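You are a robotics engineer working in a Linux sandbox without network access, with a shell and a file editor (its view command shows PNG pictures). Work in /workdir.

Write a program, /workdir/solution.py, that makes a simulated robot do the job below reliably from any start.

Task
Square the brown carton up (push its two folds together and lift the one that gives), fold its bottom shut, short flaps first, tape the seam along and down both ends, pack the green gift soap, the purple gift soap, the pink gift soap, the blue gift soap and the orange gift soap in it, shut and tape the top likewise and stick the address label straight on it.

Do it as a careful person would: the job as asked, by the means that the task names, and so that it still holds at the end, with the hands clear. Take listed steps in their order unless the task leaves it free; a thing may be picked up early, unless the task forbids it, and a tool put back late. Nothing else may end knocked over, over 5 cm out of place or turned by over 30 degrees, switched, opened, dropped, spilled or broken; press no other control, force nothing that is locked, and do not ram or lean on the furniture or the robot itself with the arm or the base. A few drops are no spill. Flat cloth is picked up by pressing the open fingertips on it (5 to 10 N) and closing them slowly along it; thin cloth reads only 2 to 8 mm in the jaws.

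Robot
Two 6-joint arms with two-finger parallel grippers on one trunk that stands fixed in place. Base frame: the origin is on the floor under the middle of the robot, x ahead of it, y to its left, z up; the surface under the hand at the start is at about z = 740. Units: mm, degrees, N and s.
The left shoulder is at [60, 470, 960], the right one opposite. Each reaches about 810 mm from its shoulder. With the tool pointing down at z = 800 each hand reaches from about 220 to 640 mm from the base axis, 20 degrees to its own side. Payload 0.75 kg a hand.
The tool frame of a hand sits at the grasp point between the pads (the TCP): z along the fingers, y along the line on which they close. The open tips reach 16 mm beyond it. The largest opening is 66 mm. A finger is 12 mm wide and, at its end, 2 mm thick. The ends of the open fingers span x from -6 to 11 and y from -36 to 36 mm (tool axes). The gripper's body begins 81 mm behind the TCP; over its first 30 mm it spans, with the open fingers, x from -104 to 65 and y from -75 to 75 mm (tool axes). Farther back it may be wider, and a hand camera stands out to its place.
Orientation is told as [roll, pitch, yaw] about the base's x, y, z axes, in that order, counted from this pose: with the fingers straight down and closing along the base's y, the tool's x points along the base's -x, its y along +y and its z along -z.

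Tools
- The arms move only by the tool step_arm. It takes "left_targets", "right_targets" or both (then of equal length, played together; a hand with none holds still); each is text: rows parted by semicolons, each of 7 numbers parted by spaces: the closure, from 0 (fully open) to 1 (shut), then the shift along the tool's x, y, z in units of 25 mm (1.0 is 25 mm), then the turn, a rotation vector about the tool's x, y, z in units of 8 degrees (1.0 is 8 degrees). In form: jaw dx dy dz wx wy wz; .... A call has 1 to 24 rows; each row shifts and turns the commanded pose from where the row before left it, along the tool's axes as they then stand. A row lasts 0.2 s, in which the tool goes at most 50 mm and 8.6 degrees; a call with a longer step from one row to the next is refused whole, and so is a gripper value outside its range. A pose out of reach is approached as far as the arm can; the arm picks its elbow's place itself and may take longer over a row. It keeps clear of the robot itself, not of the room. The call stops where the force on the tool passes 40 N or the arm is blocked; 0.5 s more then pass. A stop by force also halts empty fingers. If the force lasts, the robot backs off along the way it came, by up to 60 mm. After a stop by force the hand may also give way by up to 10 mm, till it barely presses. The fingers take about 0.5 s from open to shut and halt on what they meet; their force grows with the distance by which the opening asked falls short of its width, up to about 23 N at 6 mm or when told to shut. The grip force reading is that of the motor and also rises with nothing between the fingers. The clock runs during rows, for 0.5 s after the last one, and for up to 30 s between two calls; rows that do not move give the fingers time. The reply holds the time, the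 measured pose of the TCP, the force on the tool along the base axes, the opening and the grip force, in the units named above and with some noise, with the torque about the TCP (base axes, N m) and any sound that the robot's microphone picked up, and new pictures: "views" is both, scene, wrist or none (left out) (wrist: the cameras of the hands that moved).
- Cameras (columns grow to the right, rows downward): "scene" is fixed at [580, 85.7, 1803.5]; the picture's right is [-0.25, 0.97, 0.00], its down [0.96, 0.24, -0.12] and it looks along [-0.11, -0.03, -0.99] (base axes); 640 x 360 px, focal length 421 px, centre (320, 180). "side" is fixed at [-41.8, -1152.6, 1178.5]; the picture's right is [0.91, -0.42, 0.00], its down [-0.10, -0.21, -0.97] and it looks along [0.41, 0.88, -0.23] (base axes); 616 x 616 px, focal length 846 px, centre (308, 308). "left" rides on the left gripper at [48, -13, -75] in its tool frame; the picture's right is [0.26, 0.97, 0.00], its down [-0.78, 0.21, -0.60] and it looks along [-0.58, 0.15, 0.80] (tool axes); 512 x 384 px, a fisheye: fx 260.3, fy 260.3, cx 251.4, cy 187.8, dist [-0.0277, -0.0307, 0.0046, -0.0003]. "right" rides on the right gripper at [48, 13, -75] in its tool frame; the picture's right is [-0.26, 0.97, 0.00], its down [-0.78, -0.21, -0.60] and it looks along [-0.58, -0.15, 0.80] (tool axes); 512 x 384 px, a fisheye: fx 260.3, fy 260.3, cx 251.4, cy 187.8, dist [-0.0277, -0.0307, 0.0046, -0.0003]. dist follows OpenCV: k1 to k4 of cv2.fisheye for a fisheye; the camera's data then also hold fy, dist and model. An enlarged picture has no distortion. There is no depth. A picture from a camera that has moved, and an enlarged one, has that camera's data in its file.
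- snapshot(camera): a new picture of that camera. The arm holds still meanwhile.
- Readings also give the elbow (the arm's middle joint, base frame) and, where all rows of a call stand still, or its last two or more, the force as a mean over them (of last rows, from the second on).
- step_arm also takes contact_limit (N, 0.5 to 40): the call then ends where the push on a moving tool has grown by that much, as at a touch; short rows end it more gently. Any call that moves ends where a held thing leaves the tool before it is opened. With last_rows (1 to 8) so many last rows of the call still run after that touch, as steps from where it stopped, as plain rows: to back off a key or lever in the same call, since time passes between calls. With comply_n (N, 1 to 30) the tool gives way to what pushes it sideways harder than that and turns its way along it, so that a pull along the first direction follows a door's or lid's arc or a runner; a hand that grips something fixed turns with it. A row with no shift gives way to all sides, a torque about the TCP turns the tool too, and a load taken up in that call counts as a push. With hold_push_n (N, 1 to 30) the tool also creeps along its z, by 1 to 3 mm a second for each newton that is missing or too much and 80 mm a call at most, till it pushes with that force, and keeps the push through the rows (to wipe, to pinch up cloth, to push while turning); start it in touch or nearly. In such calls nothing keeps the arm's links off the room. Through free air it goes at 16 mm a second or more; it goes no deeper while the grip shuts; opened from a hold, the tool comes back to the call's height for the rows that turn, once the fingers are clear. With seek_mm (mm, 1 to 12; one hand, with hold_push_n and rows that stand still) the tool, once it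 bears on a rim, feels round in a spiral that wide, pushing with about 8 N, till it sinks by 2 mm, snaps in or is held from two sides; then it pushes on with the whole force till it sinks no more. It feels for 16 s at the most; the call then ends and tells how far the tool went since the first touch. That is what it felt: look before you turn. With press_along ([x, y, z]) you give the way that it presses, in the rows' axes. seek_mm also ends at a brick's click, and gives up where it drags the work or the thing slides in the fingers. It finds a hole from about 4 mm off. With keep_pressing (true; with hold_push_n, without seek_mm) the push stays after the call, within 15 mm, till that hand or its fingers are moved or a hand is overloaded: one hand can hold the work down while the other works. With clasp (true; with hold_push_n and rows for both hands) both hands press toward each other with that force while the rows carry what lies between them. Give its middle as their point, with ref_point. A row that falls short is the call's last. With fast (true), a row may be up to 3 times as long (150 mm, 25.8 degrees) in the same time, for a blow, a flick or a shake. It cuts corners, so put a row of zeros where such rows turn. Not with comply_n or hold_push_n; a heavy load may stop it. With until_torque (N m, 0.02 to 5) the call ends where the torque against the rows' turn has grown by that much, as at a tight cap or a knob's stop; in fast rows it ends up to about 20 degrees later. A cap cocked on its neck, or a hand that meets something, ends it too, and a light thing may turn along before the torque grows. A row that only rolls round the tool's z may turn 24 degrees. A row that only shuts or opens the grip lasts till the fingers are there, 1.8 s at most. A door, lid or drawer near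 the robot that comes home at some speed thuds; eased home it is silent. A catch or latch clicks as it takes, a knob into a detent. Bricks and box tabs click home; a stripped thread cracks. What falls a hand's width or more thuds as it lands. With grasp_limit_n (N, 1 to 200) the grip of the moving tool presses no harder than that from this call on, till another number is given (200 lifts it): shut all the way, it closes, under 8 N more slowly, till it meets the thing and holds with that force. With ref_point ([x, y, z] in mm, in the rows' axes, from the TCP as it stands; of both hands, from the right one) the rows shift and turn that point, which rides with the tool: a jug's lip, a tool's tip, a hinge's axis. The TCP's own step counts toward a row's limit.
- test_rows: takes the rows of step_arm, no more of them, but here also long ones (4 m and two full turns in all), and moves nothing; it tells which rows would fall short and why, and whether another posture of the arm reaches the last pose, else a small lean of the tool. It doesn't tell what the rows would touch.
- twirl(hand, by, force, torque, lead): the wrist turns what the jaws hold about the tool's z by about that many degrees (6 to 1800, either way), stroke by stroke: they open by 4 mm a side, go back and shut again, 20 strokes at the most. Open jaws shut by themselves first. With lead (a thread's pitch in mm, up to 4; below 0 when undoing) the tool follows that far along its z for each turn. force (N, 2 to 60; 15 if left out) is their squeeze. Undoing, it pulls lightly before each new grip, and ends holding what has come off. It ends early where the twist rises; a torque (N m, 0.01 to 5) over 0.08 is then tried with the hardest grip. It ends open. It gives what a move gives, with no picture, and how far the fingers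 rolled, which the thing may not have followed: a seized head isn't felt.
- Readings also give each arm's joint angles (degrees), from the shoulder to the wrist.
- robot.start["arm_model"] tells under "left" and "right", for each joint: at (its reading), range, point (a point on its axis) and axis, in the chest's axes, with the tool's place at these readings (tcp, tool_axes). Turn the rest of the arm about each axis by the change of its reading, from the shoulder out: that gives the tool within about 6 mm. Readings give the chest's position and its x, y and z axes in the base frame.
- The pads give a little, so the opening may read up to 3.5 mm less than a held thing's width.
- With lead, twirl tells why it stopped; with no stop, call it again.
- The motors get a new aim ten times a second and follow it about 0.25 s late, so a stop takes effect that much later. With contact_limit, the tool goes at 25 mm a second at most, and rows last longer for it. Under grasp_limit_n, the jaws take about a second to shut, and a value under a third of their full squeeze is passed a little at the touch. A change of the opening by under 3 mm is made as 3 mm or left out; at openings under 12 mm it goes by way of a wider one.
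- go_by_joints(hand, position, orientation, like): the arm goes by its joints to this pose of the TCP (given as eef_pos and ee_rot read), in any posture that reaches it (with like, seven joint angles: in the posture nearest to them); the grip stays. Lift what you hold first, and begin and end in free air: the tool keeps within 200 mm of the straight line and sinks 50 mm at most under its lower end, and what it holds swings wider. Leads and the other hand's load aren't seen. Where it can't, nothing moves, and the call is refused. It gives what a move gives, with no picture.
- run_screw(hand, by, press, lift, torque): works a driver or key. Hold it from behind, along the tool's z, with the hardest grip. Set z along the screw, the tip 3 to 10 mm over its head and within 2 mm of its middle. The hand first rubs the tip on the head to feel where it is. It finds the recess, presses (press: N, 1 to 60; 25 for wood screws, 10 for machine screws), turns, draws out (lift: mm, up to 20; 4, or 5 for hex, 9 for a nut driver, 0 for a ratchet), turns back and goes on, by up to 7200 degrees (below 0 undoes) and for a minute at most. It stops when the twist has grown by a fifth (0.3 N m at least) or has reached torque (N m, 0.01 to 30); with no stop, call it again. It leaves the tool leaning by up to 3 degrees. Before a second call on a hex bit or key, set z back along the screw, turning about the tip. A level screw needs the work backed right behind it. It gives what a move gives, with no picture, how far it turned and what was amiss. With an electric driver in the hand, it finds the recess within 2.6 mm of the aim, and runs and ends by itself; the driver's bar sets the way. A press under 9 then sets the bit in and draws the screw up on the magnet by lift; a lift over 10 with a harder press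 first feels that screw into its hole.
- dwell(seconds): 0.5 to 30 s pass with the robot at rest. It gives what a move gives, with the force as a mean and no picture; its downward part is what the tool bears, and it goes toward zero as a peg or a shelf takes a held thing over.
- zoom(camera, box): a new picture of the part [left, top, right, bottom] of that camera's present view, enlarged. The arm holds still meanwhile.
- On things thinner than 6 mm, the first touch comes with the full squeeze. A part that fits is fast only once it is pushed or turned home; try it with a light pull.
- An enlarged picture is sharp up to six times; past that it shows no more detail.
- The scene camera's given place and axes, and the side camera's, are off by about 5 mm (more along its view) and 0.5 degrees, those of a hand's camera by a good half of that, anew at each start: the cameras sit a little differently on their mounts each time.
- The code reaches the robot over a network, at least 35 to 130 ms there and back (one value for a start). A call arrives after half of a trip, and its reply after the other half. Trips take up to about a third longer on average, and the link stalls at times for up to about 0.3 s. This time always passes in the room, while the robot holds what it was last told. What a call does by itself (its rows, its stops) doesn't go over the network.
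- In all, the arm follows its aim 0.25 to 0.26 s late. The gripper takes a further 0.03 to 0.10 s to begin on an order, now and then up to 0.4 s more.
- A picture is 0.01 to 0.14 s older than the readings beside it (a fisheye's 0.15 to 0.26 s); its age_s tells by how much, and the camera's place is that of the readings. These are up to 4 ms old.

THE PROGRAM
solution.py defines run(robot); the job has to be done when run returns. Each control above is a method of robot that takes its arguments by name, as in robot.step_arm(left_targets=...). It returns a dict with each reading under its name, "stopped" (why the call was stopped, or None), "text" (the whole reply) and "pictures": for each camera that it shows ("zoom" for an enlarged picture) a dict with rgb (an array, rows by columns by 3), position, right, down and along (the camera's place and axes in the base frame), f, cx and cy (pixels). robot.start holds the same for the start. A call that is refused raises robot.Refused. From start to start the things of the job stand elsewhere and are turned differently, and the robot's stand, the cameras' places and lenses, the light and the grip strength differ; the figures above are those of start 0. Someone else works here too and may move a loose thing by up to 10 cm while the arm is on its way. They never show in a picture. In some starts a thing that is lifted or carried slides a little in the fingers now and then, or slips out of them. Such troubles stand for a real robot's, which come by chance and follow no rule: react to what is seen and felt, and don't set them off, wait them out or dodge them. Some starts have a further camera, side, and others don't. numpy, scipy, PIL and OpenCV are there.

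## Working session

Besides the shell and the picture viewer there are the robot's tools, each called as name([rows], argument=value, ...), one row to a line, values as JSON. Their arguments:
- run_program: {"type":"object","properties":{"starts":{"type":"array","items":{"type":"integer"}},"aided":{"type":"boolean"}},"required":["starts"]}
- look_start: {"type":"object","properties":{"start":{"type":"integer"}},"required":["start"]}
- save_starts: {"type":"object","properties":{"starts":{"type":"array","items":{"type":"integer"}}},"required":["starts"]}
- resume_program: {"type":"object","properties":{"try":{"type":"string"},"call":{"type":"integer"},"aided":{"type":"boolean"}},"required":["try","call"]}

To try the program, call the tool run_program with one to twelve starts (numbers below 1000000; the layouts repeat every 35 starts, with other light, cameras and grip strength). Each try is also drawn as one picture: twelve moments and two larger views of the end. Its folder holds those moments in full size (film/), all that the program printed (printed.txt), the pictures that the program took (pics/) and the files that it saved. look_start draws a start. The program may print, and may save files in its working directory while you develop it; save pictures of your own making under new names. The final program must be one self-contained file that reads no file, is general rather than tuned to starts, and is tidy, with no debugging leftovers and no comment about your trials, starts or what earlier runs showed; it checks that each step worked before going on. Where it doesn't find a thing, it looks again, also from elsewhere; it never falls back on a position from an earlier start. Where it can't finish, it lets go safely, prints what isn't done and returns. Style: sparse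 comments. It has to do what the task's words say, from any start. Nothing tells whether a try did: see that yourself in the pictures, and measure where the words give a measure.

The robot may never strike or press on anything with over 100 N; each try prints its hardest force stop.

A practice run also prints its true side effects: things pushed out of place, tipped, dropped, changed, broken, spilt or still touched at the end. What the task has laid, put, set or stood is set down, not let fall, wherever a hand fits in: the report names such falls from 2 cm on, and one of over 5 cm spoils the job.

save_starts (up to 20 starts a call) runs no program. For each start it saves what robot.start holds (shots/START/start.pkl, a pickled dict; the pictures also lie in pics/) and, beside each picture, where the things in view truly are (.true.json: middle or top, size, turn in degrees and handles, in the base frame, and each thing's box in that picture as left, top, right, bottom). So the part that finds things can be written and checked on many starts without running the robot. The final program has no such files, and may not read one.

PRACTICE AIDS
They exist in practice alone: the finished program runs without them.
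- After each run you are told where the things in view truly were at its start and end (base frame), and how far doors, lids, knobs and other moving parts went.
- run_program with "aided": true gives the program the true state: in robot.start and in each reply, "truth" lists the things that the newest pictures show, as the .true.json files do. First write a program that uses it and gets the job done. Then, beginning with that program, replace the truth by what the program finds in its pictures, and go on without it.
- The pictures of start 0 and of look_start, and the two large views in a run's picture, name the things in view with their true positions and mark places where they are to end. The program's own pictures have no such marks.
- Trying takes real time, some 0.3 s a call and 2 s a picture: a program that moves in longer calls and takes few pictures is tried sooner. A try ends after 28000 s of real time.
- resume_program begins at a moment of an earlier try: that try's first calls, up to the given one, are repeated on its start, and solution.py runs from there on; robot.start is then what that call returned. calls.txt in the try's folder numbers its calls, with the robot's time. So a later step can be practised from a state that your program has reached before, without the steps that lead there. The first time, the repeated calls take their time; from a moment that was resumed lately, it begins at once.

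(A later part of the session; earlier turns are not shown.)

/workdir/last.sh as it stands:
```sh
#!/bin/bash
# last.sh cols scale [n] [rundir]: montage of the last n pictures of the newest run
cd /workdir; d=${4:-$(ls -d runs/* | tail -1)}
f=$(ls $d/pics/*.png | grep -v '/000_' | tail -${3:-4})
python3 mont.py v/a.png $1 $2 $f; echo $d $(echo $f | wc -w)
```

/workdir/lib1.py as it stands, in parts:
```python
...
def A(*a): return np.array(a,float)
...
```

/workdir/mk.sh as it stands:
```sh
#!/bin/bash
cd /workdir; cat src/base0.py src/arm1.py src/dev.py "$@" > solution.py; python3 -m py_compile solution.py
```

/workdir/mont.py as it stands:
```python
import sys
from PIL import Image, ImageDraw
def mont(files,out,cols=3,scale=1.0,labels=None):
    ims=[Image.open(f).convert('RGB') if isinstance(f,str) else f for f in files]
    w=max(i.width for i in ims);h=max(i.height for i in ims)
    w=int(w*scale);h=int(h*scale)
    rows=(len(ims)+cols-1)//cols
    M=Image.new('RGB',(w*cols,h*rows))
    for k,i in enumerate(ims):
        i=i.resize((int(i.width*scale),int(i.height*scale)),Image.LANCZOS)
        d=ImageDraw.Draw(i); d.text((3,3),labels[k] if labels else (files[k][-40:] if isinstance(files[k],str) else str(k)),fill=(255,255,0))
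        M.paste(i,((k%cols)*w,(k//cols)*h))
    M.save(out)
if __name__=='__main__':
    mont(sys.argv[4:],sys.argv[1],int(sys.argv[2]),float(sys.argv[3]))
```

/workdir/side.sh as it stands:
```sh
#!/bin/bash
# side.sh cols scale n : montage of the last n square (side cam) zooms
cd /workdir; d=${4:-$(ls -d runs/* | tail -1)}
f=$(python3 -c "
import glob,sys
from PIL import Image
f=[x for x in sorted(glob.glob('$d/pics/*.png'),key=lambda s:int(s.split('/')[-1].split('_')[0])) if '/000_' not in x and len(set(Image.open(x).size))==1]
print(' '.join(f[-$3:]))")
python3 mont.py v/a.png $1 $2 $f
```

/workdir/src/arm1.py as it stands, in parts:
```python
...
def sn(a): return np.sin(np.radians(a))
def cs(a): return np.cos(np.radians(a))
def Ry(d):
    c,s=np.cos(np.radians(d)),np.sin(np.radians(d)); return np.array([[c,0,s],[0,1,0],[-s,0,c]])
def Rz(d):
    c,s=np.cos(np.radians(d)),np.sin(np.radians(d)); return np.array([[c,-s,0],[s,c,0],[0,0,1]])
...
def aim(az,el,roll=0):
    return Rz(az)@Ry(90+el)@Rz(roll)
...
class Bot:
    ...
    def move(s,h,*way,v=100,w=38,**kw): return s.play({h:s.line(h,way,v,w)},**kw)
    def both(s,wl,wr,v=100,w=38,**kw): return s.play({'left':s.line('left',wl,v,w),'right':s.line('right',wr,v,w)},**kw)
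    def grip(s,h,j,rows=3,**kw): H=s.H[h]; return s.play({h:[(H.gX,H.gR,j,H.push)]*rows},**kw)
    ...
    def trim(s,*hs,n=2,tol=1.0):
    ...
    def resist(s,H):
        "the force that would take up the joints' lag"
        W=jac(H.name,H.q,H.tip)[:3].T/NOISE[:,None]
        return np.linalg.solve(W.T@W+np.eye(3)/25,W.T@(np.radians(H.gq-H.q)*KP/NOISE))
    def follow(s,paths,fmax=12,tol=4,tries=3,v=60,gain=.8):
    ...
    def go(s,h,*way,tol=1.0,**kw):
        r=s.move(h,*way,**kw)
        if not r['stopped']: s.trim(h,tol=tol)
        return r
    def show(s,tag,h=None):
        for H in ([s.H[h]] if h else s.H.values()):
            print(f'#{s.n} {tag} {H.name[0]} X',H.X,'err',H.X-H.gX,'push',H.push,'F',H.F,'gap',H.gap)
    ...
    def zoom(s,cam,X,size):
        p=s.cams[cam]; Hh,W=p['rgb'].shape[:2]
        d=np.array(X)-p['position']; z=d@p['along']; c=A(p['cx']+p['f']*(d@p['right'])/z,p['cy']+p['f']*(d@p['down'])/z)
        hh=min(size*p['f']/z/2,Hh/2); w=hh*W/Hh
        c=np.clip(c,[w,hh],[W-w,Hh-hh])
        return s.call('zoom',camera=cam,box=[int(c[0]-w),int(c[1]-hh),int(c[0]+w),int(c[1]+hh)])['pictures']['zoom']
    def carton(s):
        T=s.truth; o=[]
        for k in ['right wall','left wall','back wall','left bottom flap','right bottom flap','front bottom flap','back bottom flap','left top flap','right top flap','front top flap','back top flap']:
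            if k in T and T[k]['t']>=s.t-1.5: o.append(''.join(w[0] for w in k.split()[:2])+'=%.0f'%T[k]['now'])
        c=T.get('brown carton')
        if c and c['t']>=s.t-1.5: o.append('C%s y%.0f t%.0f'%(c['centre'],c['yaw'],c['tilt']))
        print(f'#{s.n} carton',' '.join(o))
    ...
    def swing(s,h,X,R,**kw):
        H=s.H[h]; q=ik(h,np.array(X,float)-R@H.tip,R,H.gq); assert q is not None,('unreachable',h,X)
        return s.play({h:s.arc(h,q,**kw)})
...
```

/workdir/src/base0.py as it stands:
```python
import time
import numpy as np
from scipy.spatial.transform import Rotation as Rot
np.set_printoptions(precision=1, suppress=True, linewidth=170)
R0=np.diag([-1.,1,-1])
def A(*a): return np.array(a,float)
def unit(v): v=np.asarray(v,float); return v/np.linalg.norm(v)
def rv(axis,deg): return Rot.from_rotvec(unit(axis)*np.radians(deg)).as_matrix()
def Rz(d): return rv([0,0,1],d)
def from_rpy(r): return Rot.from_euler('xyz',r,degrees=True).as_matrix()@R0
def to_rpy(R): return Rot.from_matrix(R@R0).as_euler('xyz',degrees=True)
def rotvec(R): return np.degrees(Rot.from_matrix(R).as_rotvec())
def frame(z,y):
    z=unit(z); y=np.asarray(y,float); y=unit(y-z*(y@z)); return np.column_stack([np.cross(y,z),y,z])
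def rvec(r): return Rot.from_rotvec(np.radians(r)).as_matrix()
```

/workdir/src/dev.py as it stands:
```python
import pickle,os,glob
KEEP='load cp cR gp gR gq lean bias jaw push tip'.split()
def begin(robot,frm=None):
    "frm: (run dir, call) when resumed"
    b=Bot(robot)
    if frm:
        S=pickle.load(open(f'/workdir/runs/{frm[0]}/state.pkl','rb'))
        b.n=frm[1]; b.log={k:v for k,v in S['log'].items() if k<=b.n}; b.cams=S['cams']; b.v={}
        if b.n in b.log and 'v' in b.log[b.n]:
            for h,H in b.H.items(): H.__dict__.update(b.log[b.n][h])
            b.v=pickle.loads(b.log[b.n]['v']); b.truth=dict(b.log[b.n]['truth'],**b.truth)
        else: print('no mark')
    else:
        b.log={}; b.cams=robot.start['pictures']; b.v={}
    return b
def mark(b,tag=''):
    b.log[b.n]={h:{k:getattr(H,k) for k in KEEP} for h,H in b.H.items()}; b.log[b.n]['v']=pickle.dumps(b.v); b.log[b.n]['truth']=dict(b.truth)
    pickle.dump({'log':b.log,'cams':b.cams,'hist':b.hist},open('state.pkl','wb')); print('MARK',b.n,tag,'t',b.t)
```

View /workdir/v/a.png

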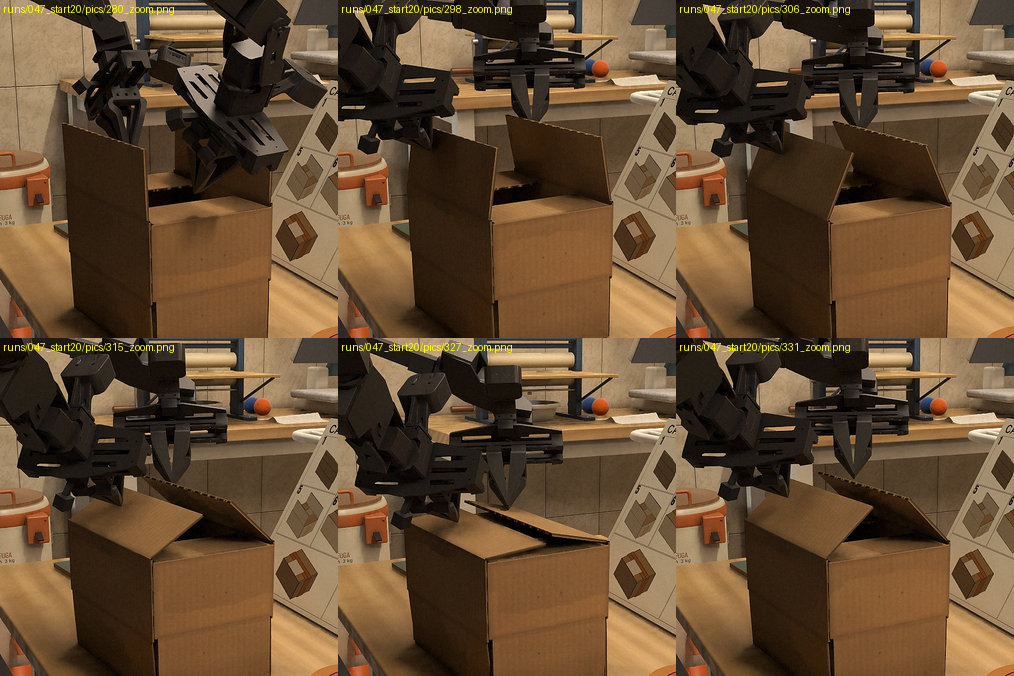

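```bash
cd /workdir && cat > src/e2.py <<'EOF'
def gunR(azd,th):
    d=Rz(azd)@A(1,0,0)
    gx=-Z*cs(th)-d*sn(th); gy=-d*cs(th)+Z*sn(th)
    return np.column_stack([gx,gy,np.cross(gx,gy)])
def run(robot):
    b=begin(robot,('047_start20',278)); H=b.R
    C=A(402,-22,740); dl=6; u=Rz(dl)@A(0,1,0); n=Rz(dl)@A(1,0,0)
    def look(tag,X=C+Z*190,s=400):
        b.zoom('side',X,s); b.zoom('scene',X,s*.75); b.carton()
    b.both([(b.L.gX+Z*30+u*30,)],[(H.gX+Z*30-n*30-u*100,)])
    b.swing('right',A(380,-300,950),aim(1,52))
    R=aim(dl-90,45); X=C+u*85+Z*169
    b.go('left',(X+Z*70,R,0)); b.follow({'left':[(X+Z*z,R) for z in (45,30,15,5,0)]},fmax=8,tries=2); b.move('left',(None,None,None,A(0,0,-8))); b.show('hold','left'); look(0)
    hp=A(364,-334,778); G=Rz(1); R=aim(1,52); P=hp+G@A(38,0,2)
    H.tip=O
    b.move('right',(P+Z*130,R,.25)); b.go('right',(P+Z*50,)); b.go('right',(P,),v=40)
    b.grip('right',1,rows=5); b.show('shut','right')
    Gt=b.v['G']=H.R.T@G@Ry(5); H.tip=Gt@A(199,-33,0); H.load=.4
    b.move('right',(H.gX+Z*40,),v=40); b.move('right',(H.gX+A(-60,0,180),))
    b.swing('right',C-u*150+Z*210,gunR(dl+90,0)@Gt.T); b.trim('right'); look(0,C-u*110+Z*220); mark(b)
EOF
./mk.sh src/e2.py; rm -f v/a.png
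```

```text
(no output)
```

resume_program(try="047_start20", call=278, aided=true)

```text
start 20: the program ran to its end; ended at 427 s after 33 calls; force stops 0; side effects: tape gun is still touched; parcel back bottom is still touched; parcel front bottom is still touched; picture: runs/048_start20/film.png
truly, at the start (base frame, mm): brown carton middle [478.0, 74.0, 742.0], turned -85.0 degrees; green gift soap middle [615.0, 306.0, 764.0], turned 100.0 degrees; brown carton inside top [438.0, 70.0, 818.0], turned -85.0 degrees; purple gift soap middle [602.0, 415.0, 764.0], turned 93.0 degrees; pink gift soap middle [531.0, 296.0, 764.0], turned 95.0 degrees; blue gift soap middle [517.0, 405.0, 764.0], turned 102.0 degrees; orange gift soap middle [440.0, 340.0, 764.0], turned 99.0 degrees; address label middle [372.0, -438.0, 824.0], turned -89.0 degrees; brown carton back bottom flap middle [408.0, -83.0, 751.0], turned to 0.0 degrees (shut 90.0, open 0.0); brown carton right bottom flap middle [415.0, -118.0, 744.0], turned to -0.0 degrees (shut 90.0, open 0.0); brown carton front bottom flap middle [394.0, 66.0, 742.0], turned to 0.0 degrees (shut 90.0, open 0.0); brown carton back wall middle [491.0, -76.0, 751.0], turned to 178.0 degrees (shut 90.0, open 0.0); brown carton left bottom flap middle [395.0, 101.0, 748.0], turned to 0.0 degrees (shut 90.0, open 0.0); brown carton right wall middle [495.0, -111.0, 744.0], turned to 2.0 degrees (shut 90.0, open 0.0); soap board middle [524.0, 351.0, 744.0], turned 97.0 degrees; brown carton left wall middle [474.0, 109.0, 748.0], turned to 2.0 degrees (shut 90.0, open 0.0)
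truly, at the end (base frame, mm): brown carton middle [327.0, -28.0, 861.0], turned -84.0 degrees; green gift soap middle [615.0, 306.0, 764.0], turned 100.0 degrees; brown carton inside top [403.0, -19.0, 901.0], turned -84.0 degrees; purple gift soap middle [602.0, 415.0, 764.0], turned 93.0 degrees; pink gift soap middle [531.0, 296.0, 764.0], turned 95.0 degrees; blue gift soap middle [517.0, 405.0, 764.0], turned 102.0 degrees; orange gift soap middle [440.0, 340.0, 764.0], turned 99.0 degrees; address label middle [371.0, -439.0, 824.0], turned -89.0 degrees; brown carton left bottom flap middle [394.0, 51.0, 903.0], turned to 90.8 degrees (shut 90.0, open 0.0); brown carton left wall middle [391.0, 89.0, 861.0], turned to 87.4 degrees (shut 90.0, open 0.0); red tape gun middle [426.0, -222.0, 1092.0], turned -90.0 degrees; brown carton front bottom flap middle [365.0, -24.0, 909.0], turned to 87.4 degrees (shut 90.0, open 0.0); brown carton back bottom flap middle [443.0, -21.0, 910.0], turned to 85.0 degrees (shut 90.0, open 0.0); brown carton back wall middle [480.0, -17.0, 861.0], turned to 92.6 degrees (shut 90.0, open 0.0); brown carton left top flap middle [391.0, 89.0, 782.0], turned to 0.0 degrees (shut 90.0, open 0.0); brown carton right bottom flap middle [413.0, -96.0, 902.0], turned to 92.4 degrees (shut 90.0, open 0.0)
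truly, parts that move: brown carton back bottom flap turns from 90 (shut) to 0 (open) degrees: 0 at the start, -1.5 to 85 on the way, 85 at the end; brown carton right bottom flap turns from 90 (shut) to 0 (open) degrees: -0 at the start, -0 to 152.4 on the way, 92.4 at the end; brown carton front bottom flap turns from 90 (shut) to 0 (open) degrees: 0 at the start, -1.3 to 87.4 on the way, 87.4 at the end; brown carton back wall turns from 90 (shut) to 0 (open) degrees: 178 at the start, 92.3 to 178 on the way, 92.6 at the end; brown carton left bottom flap turns from 90 (shut) to 0 (open) degrees: 0 at the start, 0 to 149.9 on the way, 90.8 at the end; brown carton right wall turns from 90 (shut) to 0 (open) degrees: 2 at the start, 2 to 87.7 on the way, 87.4 at the end; brown carton left wall turns from 90 (shut) to 0 (open) degrees: 2 at the start, 2 to 87.7 on the way, 87.4 at the end; brown carton right top flap turns from 90 (shut) to 0 (open) degrees: -0 at the start, -0 to -0 on the way, -0 at the end
#293 hold l X [395.7  63.9 913. ] err [2.6 1.4 4. ] push [ 0.  0. -8.] F [-0.3  0.2 10.5] gap 65.9
#295 carton rw=87 lw=87 bw=93 lb=91 rb=92 fb=86 bb=83 lt=0 bt=1 C[327.0, -28.0, 861.0] y-84 t90
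#303 shut r X [ 401.9 -337.4  779.3] err [-0.1 -4.1 -0.7] push [0. 0. 0.] F [1.9 2.1 5.9] gap 22.5
#311 carton lw=87 bw=93 lb=91 rb=92 fb=87 bb=85 lt=0 C[327.0, -28.0, 861.0] y-84 t90
MARK 311  t 426.8
```

```bash
cd /workdir && ./last.sh 2 0.8 4
```

```text
runs/048_start20 4
```

View /workdir/v/a.png

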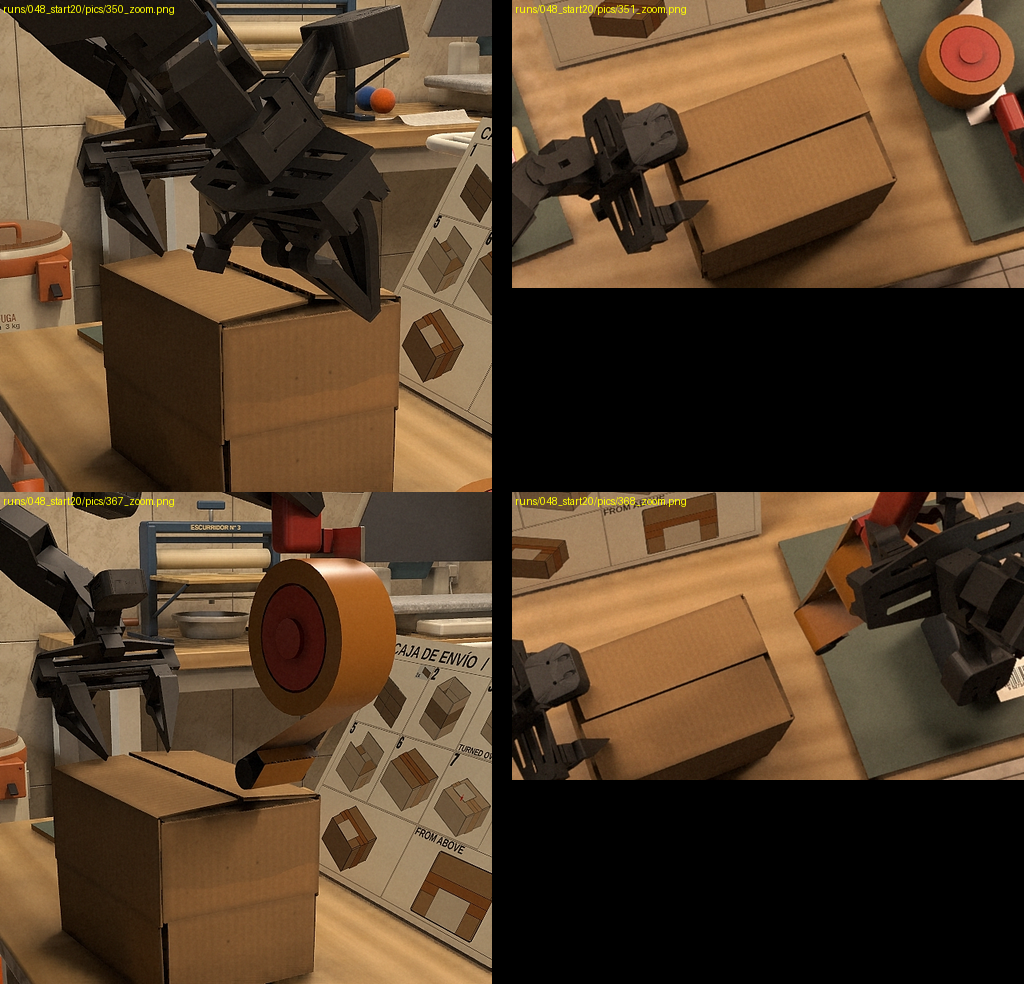

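```bash
cd /workdir && cat >> src/dev.py <<'EOF'
def gunR(azd,th):
    d=Rz(azd)@A(1,0,0)
    gx=-Z*cs(th)-d*sn(th); gy=-d*cs(th)+Z*sn(th)
    return np.column_stack([gx,gy,np.cross(gx,gy)])
EOF
cat > src/e2.py <<'EOF'
def run(robot):
    b=begin(robot,('048_start20',311)); H=b.R; Gt=b.v['G']
    C=A(403,-22,740); dl=6; u=Rz(dl)@A(0,1,0); n=Rz(dl)@A(1,0,0)
    def look(tag,s=200):
        b.zoom('side',H.X,s); d=H.X-C; print(b.n,tag,'u n z',A(d@u,d@n,d[2]),'push',H.push,'res',b.resist(H),'F',H.F, [k for k in b.truth if 'tape' in k])
    def P(a,z): return C+u*a+Z*z
    R=gunR(dl+90,0)@Gt.T
    b.move('left',(None,None,None,A(0,0,-12)))
    b.go('right',(P(-150,125),R)); look('before')
    b.move('right',(P(-125,125),R,None,u*4),v=30); b.grip('right',1); look('press'); mark(b)
    b.move('right',(P(-125,150),),v=30); look('up')
    b.move('right',(P(-125,169),),v=30); look('edge')
    b.move('right',(P(-113,181),None,None,u*4-Z*3),(P(-100,181),None,None,u*3-Z*6),v=20); look('over')
    b.move('right',(P(-50,181),),v=30); look('along',300); b.carton(); mark(b)
    b.zoom('scene',P(-80,170),200)
EOF
./mk.sh src/e2.py; rm -f v/a.png
```

```text
(no output)
```

resume_program(try="048_start20", call=311, aided=true)

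```text
start 20: the program ran to its end; ended at 443 s after 17 calls; force stops 0; side effects: tape gun is still touched; parcel back bottom is still touched; parcel front bottom is still touched; picture: runs/049_start20/film.png
truly, at the start (base frame, mm): brown carton middle [478.0, 74.0, 742.0], turned -85.0 degrees; green gift soap middle [615.0, 306.0, 764.0], turned 100.0 degrees; brown carton inside top [438.0, 70.0, 818.0], turned -85.0 degrees; purple gift soap middle [602.0, 415.0, 764.0], turned 93.0 degrees; pink gift soap middle [531.0, 296.0, 764.0], turned 95.0 degrees; blue gift soap middle [517.0, 405.0, 764.0], turned 102.0 degrees; orange gift soap middle [440.0, 340.0, 764.0], turned 99.0 degrees; address label middle [372.0, -438.0, 824.0], turned -89.0 degrees; brown carton back bottom flap middle [408.0, -83.0, 751.0], turned to 0.0 degrees (shut 90.0, open 0.0); brown carton right bottom flap middle [415.0, -118.0, 744.0], turned to -0.0 degrees (shut 90.0, open 0.0); brown carton front bottom flap middle [394.0, 66.0, 742.0], turned to 0.0 degrees (shut 90.0, open 0.0); brown carton back wall middle [491.0, -76.0, 751.0], turned to 178.0 degrees (shut 90.0, open 0.0); brown carton left bottom flap middle [395.0, 101.0, 748.0], turned to 0.0 degrees (shut 90.0, open 0.0); brown carton right wall middle [495.0, -111.0, 744.0], turned to 2.0 degrees (shut 90.0, open 0.0); soap board middle [524.0, 351.0, 744.0], turned 97.0 degrees; brown carton left wall middle [474.0, 109.0, 748.0], turned to 2.0 degrees (shut 90.0, open 0.0)
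truly, at the end (base frame, mm): brown carton middle [324.0, -24.0, 861.0], turned -85.0 degrees; green gift soap middle [615.0, 306.0, 764.0], turned 100.0 degrees; brown carton inside top [400.0, -17.0, 901.0], turned -85.0 degrees; purple gift soap middle [602.0, 415.0, 764.0], turned 93.0 degrees; pink gift soap middle [531.0, 296.0, 764.0], turned 95.0 degrees; blue gift soap middle [517.0, 405.0, 764.0], turned 102.0 degrees; orange gift soap middle [440.0, 340.0, 764.0], turned 99.0 degrees; address label middle [371.0, -439.0, 824.0], turned -89.0 degrees; brown carton left bottom flap middle [393.0, 54.0, 903.0], turned to 90.8 degrees (shut 90.0, open 0.0); brown carton left wall middle [391.0, 92.0, 861.0], turned to 88.1 degrees (shut 90.0, open 0.0); red tape gun middle [413.0, -140.0, 1066.0], turned -108.0 degrees; brown carton front bottom flap middle [362.0, -21.0, 907.0], turned to 90.4 degrees (shut 90.0, open 0.0); brown carton back bottom flap middle [439.0, -19.0, 908.0], turned to 89.4 degrees (shut 90.0, open 0.0); brown carton back wall middle [477.0, -16.0, 861.0], turned to 91.9 degrees (shut 90.0, open 0.0); brown carton left top flap middle [391.0, 92.0, 782.0], turned to 0.0 degrees (shut 90.0, open 0.0); brown carton right bottom flap middle [408.0, -93.0, 902.0], turned to 92.3 degrees (shut 90.0, open 0.0)
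truly, parts that move: brown carton back bottom flap turns from 90 (shut) to 0 (open) degrees: 0 at the start, 0 to 89.4 on the way, 89.4 at the end; brown carton right bottom flap turns from 90 (shut) to 0 (open) degrees: -0 at the start, -0 to 92.4 on the way, 92.3 at the end; brown carton front bottom flap turns from 90 (shut) to 0 (open) degrees: 0 at the start, 0 to 90.4 on the way, 90.4 at the end; brown carton back wall turns from 90 (shut) to 0 (open) degrees: 178 at the start, 91.9 to 178 on the way, 91.9 at the end; brown carton left bottom flap turns from 90 (shut) to 0 (open) degrees: 0 at the start, 0 to 90.8 on the way, 90.8 at the end; brown carton right wall turns from 90 (shut) to 0 (open) degrees: 2 at the start, 2 to 87.4 on the way, 87.4 at the end; brown carton left wall turns from 90 (shut) to 0 (open) degrees: 2 at the start, 2 to 88.1 on the way, 88.1 at the end; brown carton front top flap turns from 90 (shut) to 0 (open) degrees: 2.1 at the start, 2.1 to 2.1 on the way, 2.1 at the end
316 before u n z [-147.1    0.5  126.1] push [0. 0. 0.] res [ 0.9 -0.  -3.8] F [-5.  -5.1 -5.4] ['red tape gun', 'tape board']
319 press u n z [-114.2   -6.5  123.1] push [-0.4  4.   0. ] res [1.4 0.  2.9] F [ -5.5 -11.9  -7.3] ['red tape gun', 'tape board']
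MARK 319  t 434.6
321 up u n z [-112.4   -9.2  146.3] push [-0.4  4.   0. ] res [ 1.4 -0.6  2.3] F [  3.2   0.2 -10.8] ['red tape gun', 'tape board']
323 edge u n z [-111.7   -9.7  164.7] push [-0.4  4.   0. ] res [ 1. -1.  2.] F [  3.7   0.4 -10.7] ['red tape gun', 'tape board']
NOTE 324 heard: rip
325 over u n z [-101.2  -10.   174.8] push [-0.3  3.  -6. ] res [ 0.3  1.5 12.1] F [ -4.5 -12.9  -5.6] ['red tape gun', 'tape board']
327 along u n z [-57.3  -7.5 175.8] push [-0.3  3.  -6. ] res [2.6 5.1 8.2] F [ -3.9 -14.4  -2.7] ['red tape gun', 'tape board']
#327 carton lw=88 bw=92 lb=91 rb=92 fb=90 bb=89 lt=0 C[324.0, -24.0, 861.0] y-85 t90
MARK 327  t 442.8
```

```bash
cd /workdir && ./side.sh 3 0.6 6
```

```text
(no output)
```

View /workdir/v/a.png

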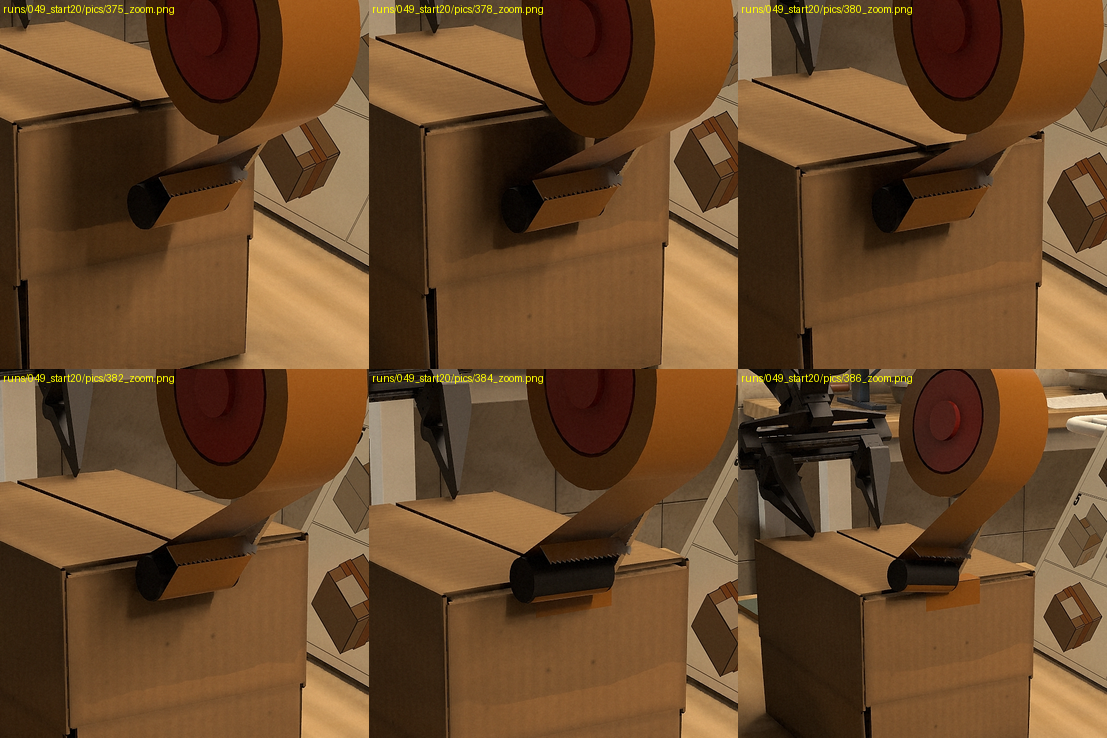

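```bash
cd /workdir
cat > src/e2.py <<'EOF'
def run(robot):
    b=begin(robot,('049_start20',319)); H=b.R; Gt=b.v['G']
    C=A(403,-22,740); dl=6; u=Rz(dl)@A(0,1,0); n=Rz(dl)@A(1,0,0)
    def look(tag,s=200):
        b.zoom('side',H.X,s); d=H.X-C; print(b.n,tag,'u n z',A(d@u,d@n,d[2]),'push',H.push,'res',b.resist(H),'F',H.F, 'gap',H.gap,b.truth['red tape gun']['tilt']); b.carton()
    def P(a,z): return C+u*a+Z*z+n*5
    def R(th): return gunR(dl+90,th)@Gt.T
    b.move('left',(None,None,None,A(0,0,-16)))
    z=120
    for th,F in ((0,6),(0,8),(-15,5),(-30,5),(-45,5),(-60,5)):
        b.move('right',(P(-122,z),R(th),None,u*F),v=30,w=20); b.move('right',(P(-122,z+12),),v=20); b.move('right',(P(-122,z),),v=20); look((th,F))
EOF
./mk.sh src/e2.py; rm -f v/a.png
```

```text
(no output)
```

resume_program(try="049_start20", call=319, aided=true)

```text
start 20: the program crashed; ended at 446 s after 13 calls; force stops 0; side effects: tape gun is still touched; parcel back bottom is still touched; parcel front bottom is still touched; picture: runs/050_start20/film.png
truly, at the start (base frame, mm): brown carton middle [478.0, 74.0, 742.0], turned -85.0 degrees; green gift soap middle [615.0, 306.0, 764.0], turned 100.0 degrees; brown carton inside top [438.0, 70.0, 818.0], turned -85.0 degrees; purple gift soap middle [602.0, 415.0, 764.0], turned 93.0 degrees; pink gift soap middle [531.0, 296.0, 764.0], turned 95.0 degrees; blue gift soap middle [517.0, 405.0, 764.0], turned 102.0 degrees; orange gift soap middle [440.0, 340.0, 764.0], turned 99.0 degrees; address label middle [372.0, -438.0, 824.0], turned -89.0 degrees; brown carton back bottom flap middle [408.0, -83.0, 751.0], turned to 0.0 degrees (shut 90.0, open 0.0); brown carton right bottom flap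 middle [415.0, -118.0, 744.0], turned to -0.0 degrees (shut 90.0, open 0.0); brown carton front bottom flap middle [394.0, 66.0, 742.0], turned to 0.0 degrees (shut 90.0, open 0.0); brown carton back wall middle [491.0, -76.0, 751.0], turned to 178.0 degrees (shut 90.0, open 0.0); brown carton left bottom flap middle [395.0, 101.0, 748.0], turned to 0.0 degrees (shut 90.0, open 0.0); brown carton right wall middle [495.0, -111.0, 744.0], turned to 2.0 degrees (shut 90.0, open 0.0); soap board middle [524.0, 351.0, 744.0], turned 97.0 degrees; brown carton left wall middle [474.0, 109.0, 748.0], turned to 2.0 degrees (shut 90.0, open 0.0)
truly, at the end (base frame, mm): brown carton middle [327.0, -26.0, 863.0], turned -84.0 degrees; green gift soap middle [615.0, 306.0, 764.0], turned 100.0 degrees; brown carton inside top [403.0, -16.0, 903.0], turned -84.0 degrees; purple gift soap middle [602.0, 415.0, 764.0], turned 93.0 degrees; pink gift soap middle [531.0, 296.0, 764.0], turned 95.0 degrees; blue gift soap middle [517.0, 405.0, 764.0], turned 102.0 degrees; orange gift soap middle [440.0, 340.0, 764.0], turned 99.0 degrees; address label middle [371.0, -439.0, 824.0], turned -89.0 degrees; brown carton left bottom flap middle [394.0, 54.0, 903.0], turned to 90.8 degrees (shut 90.0, open 0.0); brown carton left wall middle [391.0, 91.0, 861.0], turned to 87.5 degrees (shut 90.0, open 0.0); red tape gun middle [424.0, -219.0, 982.0], turned 99.0 degrees; brown carton front bottom flap middle [364.0, -21.0, 909.0], turned to 90.4 degrees (shut 90.0, open 0.0); brown carton back bottom flap middle [442.0, -18.0, 909.0], turned to 89.6 degrees (shut 90.0, open 0.0); brown carton back wall middle [480.0, -15.0, 863.0], turned to 92.5 degrees (shut 90.0, open 0.0);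 brown carton left top flap middle [391.0, 89.0, 781.0], turned to 0.0 degrees (shut 90.0, open 0.0); brown carton right bottom flap middle [413.0, -93.0, 905.0], turned to 92.4 degrees (shut 90.0, open 0.0)
truly, parts that move: brown carton back bottom flap turns from 90 (shut) to 0 (open) degrees: 0 at the start, 0 to 89.6 on the way, 89.6 at the end; brown carton right bottom flap turns from 90 (shut) to 0 (open) degrees: -0 at the start, -0 to 92.4 on the way, 92.4 at the end; brown carton front bottom flap turns from 90 (shut) to 0 (open) degrees: 0 at the start, 0 to 90.4 on the way, 90.4 at the end; brown carton back wall turns from 90 (shut) to 0 (open) degrees: 178 at the start, 92.5 to 178 on the way, 92.5 at the end; brown carton left bottom flap turns from 90 (shut) to 0 (open) degrees: 0 at the start, 0 to 90.8 on the way, 90.8 at the end; brown carton right wall turns from 90 (shut) to 0 (open) degrees: 2 at the start, 2 to 2 on the way, 2 at the end; brown carton left wall turns from 90 (shut) to 0 (open) degrees: 2 at the start, 2 to 87.5 on the way, 87.5 at the end; brown carton left top flap turns from 90 (shut) to 0 (open) degrees: 0 at the start, 0 to 0 on the way, 0 at the end
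324 (0, 6) u n z [-102.2   -9.3  118. ] push [-0.6  6.   0. ] res [3.3 0.3 4.5] F [-0.7 -4.   2.1] gap 22.3 88
#324 carton lw=88 bw=92 lb=91 rb=92 fb=90 bb=90 lt=0 C[327.0, -26.0, 863.0] y-84 t90
328 (0, 8) u n z [-92.  -16.3 116.4] push [-0.8  8.   0. ] res [ 3.  -1.7  8.1] F [ 0.4 -2.8  1.3] gap 23.2 88
#328 carton lw=88 bw=92 lb=91 rb=92 fb=90 bb=90 lt=0 C[327.0, -26.0, 863.0] y-84 t90
332 (-15, 5) u n z [-98.7  -5.1 124.9] push [-0.5  5.   0. ] res [ 3.6 -1.2 -2.6] F [ 0.  -1.4  1.2] gap 23.0 90
#332 carton lw=88 bw=92 lb=91 rb=92 fb=90 bb=90 lt=0 C[327.0, -26.0, 863.0] y-84 t90
Traceback (most recent call last):
  File "solution.py", line 269, in run
    b.move('right',(P(-122,z),R(th),None,u*F),v=30,w=20); b.move('right',(P(-122,z+12),),v=20); b.move('right',(P(-122,z),),v=20); look((th,F))
    ~~~~~~^^^^^^^^^^^^^^^^^^^^^^^^^^^^^^^^^^^^^^^^^^^^^^
  File "solution.py", line 149, in move
    def move(s,h,*way,v=100,w=38,**kw): return s.play({h:s.line(h,way,v,w)},**kw)
                                               ~~~~~~^^^^^^^^^^^^^^^^^^^^^^^^^^^^
  File "solution.py", line 117, in play
    paths={h:s.rows(s.H[h],v) for h,v in paths.items()}
             ~~~~~~^^^^^^^^^^
  File "solution.py", line 107, in rows
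    assert np.abs(q-q0).max()<60,('branch',H.name,q0,q)
           ^^^^^^^^^^^^^^^^^^^^^
AssertionError: ('branch', 'right', array([ 33.5, -11.6, 123.1, 160.4, -18.4,  54.6]), array([  29.9,  -12.3,  126. ,   -5. ,   13.6, -138.7]))
```

```bash
cd /workdir && ./side.sh 3 0.6 6
```

```text
(no output)
```

View /workdir/v/a.png

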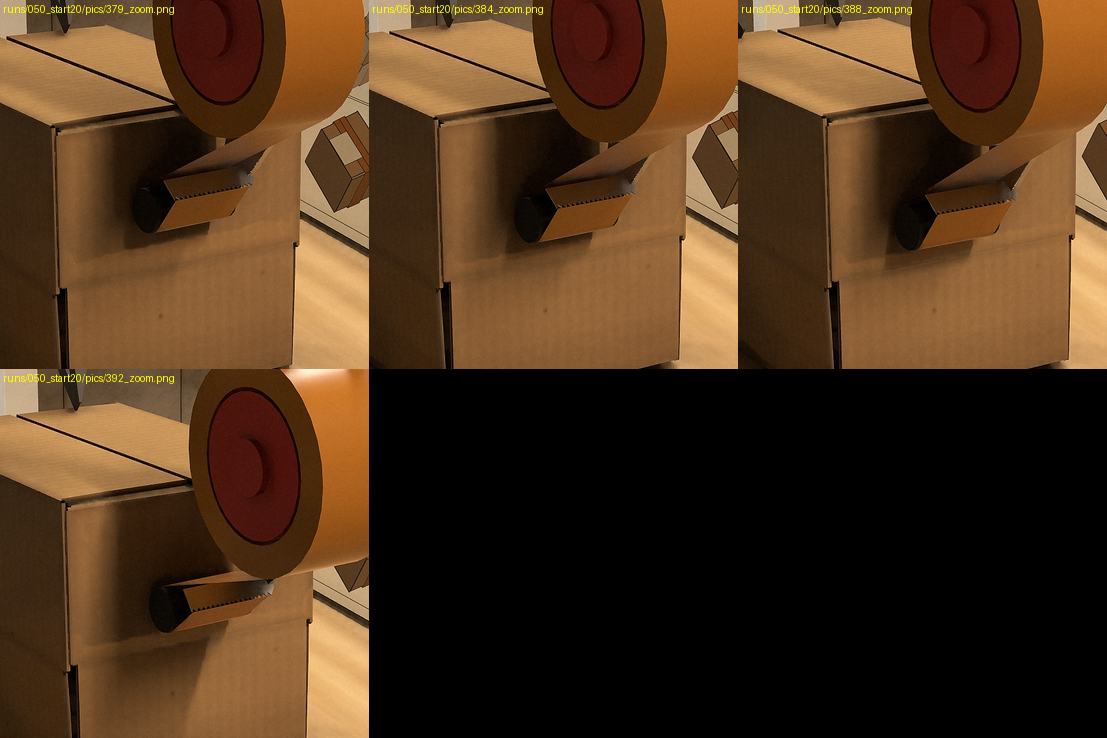

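```bash
cd /workdir
cat > src/e2.py <<'EOF'
def run(robot):
    b=begin(robot,('049_start20',327)); H=b.R; Gt=b.v['G']
    C=A(402,-20,740); dl=6; u=Rz(dl)@A(0,1,0); n=Rz(dl)@A(1,0,0)
    def look(tag,s=260):
        b.zoom('side',P(-60,185),s); d=H.X-C; print(b.n,tag,'u n z',A(d@u,d@n,d[2]),'push',H.push,'res',b.resist(H),'F',H.F, 'gap',H.gap,H.q); b.carton()
    def P(a,z): return C+u*a+Z*z
    def R(th): return gunR(dl+90,th)@Gt.T
    b.move('left',(None,None,None,O),(b.L.gX+u*40+Z*60,)); look('left off')
    b.move('right',(P(0,181),None,None,u*1-Z*6),v=30); look('on')
    b.move('right',(P(0,200),None,None,O),v=30); look('lift')
    b.move('right',(P(20,215),None,None,O),v=30); look('lift')
    b.move('right',(P(20,240),None,None,O),v=30); look('lift')
    b.move('right',(P(20,200),R(-20),None,O),v=30); look('lift')
EOF
./mk.sh src/e2.py; rm -f v/a.png
```

```text
(no output)
```

resume_program(try="049_start20", call=327, aided=true)

```text
start 20: the program ran to its end; ended at 456 s after 12 calls; force stops 0; side effects: tape gun is still touched; picture: runs/051_start20/film.png
truly, at the start (base frame, mm): brown carton middle [478.0, 74.0, 742.0], turned -85.0 degrees; green gift soap middle [615.0, 306.0, 764.0], turned 100.0 degrees; brown carton inside top [438.0, 70.0, 818.0], turned -85.0 degrees; purple gift soap middle [602.0, 415.0, 764.0], turned 93.0 degrees; pink gift soap middle [531.0, 296.0, 764.0], turned 95.0 degrees; blue gift soap middle [517.0, 405.0, 764.0], turned 102.0 degrees; orange gift soap middle [440.0, 340.0, 764.0], turned 99.0 degrees; address label middle [372.0, -438.0, 824.0], turned -89.0 degrees; brown carton back bottom flap middle [408.0, -83.0, 751.0], turned to 0.0 degrees (shut 90.0, open 0.0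); brown carton right bottom flap middle [415.0, -118.0, 744.0], turned to -0.0 degrees (shut 90.0, open 0.0); brown carton front bottom flap middle [394.0, 66.0, 742.0], turned to 0.0 degrees (shut 90.0, open 0.0); brown carton back wall middle [491.0, -76.0, 751.0], turned to 178.0 degrees (shut 90.0, open 0.0); brown carton left bottom flap middle [395.0, 101.0, 748.0], turned to 0.0 degrees (shut 90.0, open 0.0); brown carton right wall middle [495.0, -111.0, 744.0], turned to 2.0 degrees (shut 90.0, open 0.0); soap board middle [524.0, 351.0, 744.0], turned 97.0 degrees; brown carton left wall middle [474.0, 109.0, 748.0], turned to 2.0 degrees (shut 90.0, open 0.0)
truly, at the end (base frame, mm): brown carton middle [318.0, 108.0, 861.0], turned -92.0 degrees; green gift soap middle [615.0, 306.0, 764.0], turned 100.0 degrees; brown carton inside top [395.0, 105.0, 901.0], turned -92.0 degrees; purple gift soap middle [602.0, 415.0, 764.0], turned 93.0 degrees; pink gift soap middle [531.0, 296.0, 764.0], turned 95.0 degrees; blue gift soap middle [517.0, 405.0, 764.0], turned 102.0 degrees; orange gift soap middle [440.0, 340.0, 764.0], turned 99.0 degrees; address label middle [371.0, -439.0, 824.0], turned -89.0 degrees; brown carton front bottom flap middle [349.0, 107.0, 930.0], turned to 52.6 degrees (shut 90.0, open 0.0); brown carton back bottom flap middle [442.0, 96.0, 931.0], turned to 51.2 degrees (shut 90.0, open 0.0); red tape gun middle [404.0, -98.0, 1051.0], turned 121.0 degrees; brown carton left bottom flap middle [397.0, 175.0, 903.0], turned to 90.8 degrees (shut 90.0, open 0.0); brown carton right bottom flap middle [393.0, 28.0, 902.0], turned to 92.3 degrees (shut 90.0, open 0.0); brown carton back wall middle [472.0, 95.0, 861.0], turned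 to 92.6 degrees (shut 90.0, open 0.0); brown carton left wall middle [400.0, 213.0, 861.0], turned to 87.4 degrees (shut 90.0, open 0.0); brown carton right wall middle [390.0, -10.0, 861.0], turned to 87.4 degrees (shut 90.0, open 0.0)
truly, parts that move: brown carton back bottom flap turns from 90 (shut) to 0 (open) degrees: 0 at the start, 0 to 89.4 on the way, 51.2 at the end; brown carton right bottom flap turns from 90 (shut) to 0 (open) degrees: -0 at the start, -0 to 92.4 on the way, 92.3 at the end; brown carton front bottom flap turns from 90 (shut) to 0 (open) degrees: 0 at the start, 0 to 90.4 on the way, 52.6 at the end; brown carton back wall turns from 90 (shut) to 0 (open) degrees: 178 at the start, 91.9 to 178 on the way, 92.6 at the end; brown carton left bottom flap turns from 90 (shut) to 0 (open) degrees: 0 at the start, 0 to 90.8 on the way, 90.8 at the end; brown carton right wall turns from 90 (shut) to 0 (open) degrees: 2 at the start, 2 to 87.4 on the way, 87.4 at the end; brown carton left wall turns from 90 (shut) to 0 (open) degrees: 2 at the start, 2 to 88.1 on the way, 87.4 at the end; brown carton left top flap turns from 90 (shut) to 0 (open) degrees: 0 at the start, 0 to 0 on the way, 0 at the end
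NOTE 328 heard: rip
329 left off u n z [-31.5 -21.  172.3] push [-0.3  3.  -6. ] res [ 1.7 -2.2  1.8] F [ -6.9 -11.1  -9.6] gap 21.7 [ 60.5   9.3  79.6 142.8 -64.9  64.5]
#329 carton rw=87 lw=87 bw=93 lb=91 rb=92 fb=53 bb=53 C[316.0, 63.0, 861.0] y-91 t90
331 on u n z [  5.5 -15.5 170.8] push [-0.1  1.  -6. ] res [ 0.4 -0.4  6.1] F [ -6.6 -13.3  -9.1] gap 21.7 [ 63.7  18.2  67.  141.6 -70.9  64. ]
#331 carton rw=87 lw=87 bw=93 lb=91 rb=92 fb=53 bb=53 C[318.0, 103.0, 861.0] y-92 t90
333 lift u n z [  1.5  -4.6 199.9] push [0. 0. 0.] res [ 1.2  0.6 -1.5] F [-4.1 -6.4 -6.6] gap 21.7 [ 63.8  18.3  62.2 140.3 -73.8  61.4]
#333 carton rw=87 lw=87 bw=93 lb=91 rb=92 fb=53 bb=53 C[318.0, 103.0, 861.0] y-92 t90
335 lift u n z [ 18.6   0.6 214.4] push [0. 0. 0.] res [-0.2 -0.2 -0.5] F [ -7.2 -17.7 -13.1] gap 21.7 [ 64.9  23.4  51.8 140.  -78.6  58.8]
#335 carton rw=87 lw=87 bw=93 lb=91 rb=92 fb=53 bb=51 C[318.0, 108.0, 861.0] y-92 t90
337 lift u n z [ 19.5   0.4 240.6] push [0. 0. 0.] res [-0.5 -0.6  0.1] F [ -7.8 -17.  -14.3] gap 21.7 [ 64.9  25.8  42.6 140.8 -83.6  54.6]
#337 carton rw=87 lw=87 bw=93 lb=91 rb=92 fb=53 bb=51 C[319.0, 108.0, 861.0] y-92 t90
339 lift u n z [ 17.3  -0.8 197. ] push [0. 0. 0.] res [1.1 1.5 1.2] F [ 8.6 13.2 -1. ] gap 21.7 [ 55.8   2.8  90.1 146.1 -47.   73.7]
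#339 carton rw=87 lw=87 bw=93 lb=91 rb=92 fb=53 bb=51 C[318.0, 108.0, 861.0] y-92 t90
```

```bash
cd /workdir && ./side.sh 3 0.6 6
```

```text
(no output)
```

View /workdir/v/a.png

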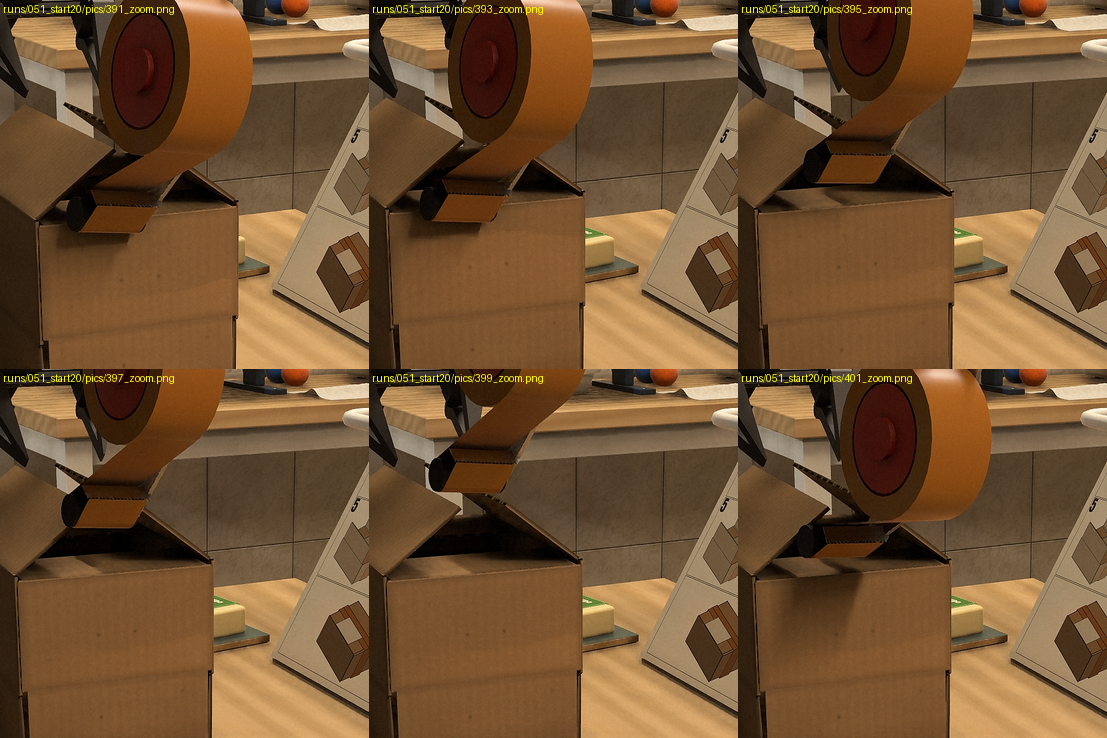

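```bash
cd /workdir && cat > src/e2.py <<'EOF'
def run(robot):
    b=begin(robot,('049_start20',327)); H=b.R; Gt=b.v['G']
    C=A(402,-20,740); dl=6; u=Rz(dl)@A(0,1,0); n=Rz(dl)@A(1,0,0)
    def look(tag,s=300):
        b.zoom('side',P(-40,185),s); d=H.X-C; print(b.n,tag,'u n z',A(d@u,d@n,d[2]),'push',H.push,'res',b.resist(H),'F',H.F, 'gap',H.gap,'L',b.L.F); b.carton()
    def P(a,z): return C+u*a+Z*z
    def R(th): return gunR(dl+90,th)@Gt.T
    b.move('right',(P(-10,181),),v=30); look('on'); mark(b)
    b.move('right',(P(-18,181),None,None,-Z*6),v=30); look('slack'); mark(b)
    b.move('left',(None,None,None,-Z*4)); look('left 4')
    b.move('left',(b.L.X+Z*5,None,None,O),v=10); look('left off')
    b.move('left',(b.L.gX+Z*30,None,None,O),v=30); look('left off'); mark(b)
    b.move('right',(P(20,181),),v=20); look('on')
EOF
./mk.sh src/e2.py; rm -f v/a.png
```

```text
(no output)
```

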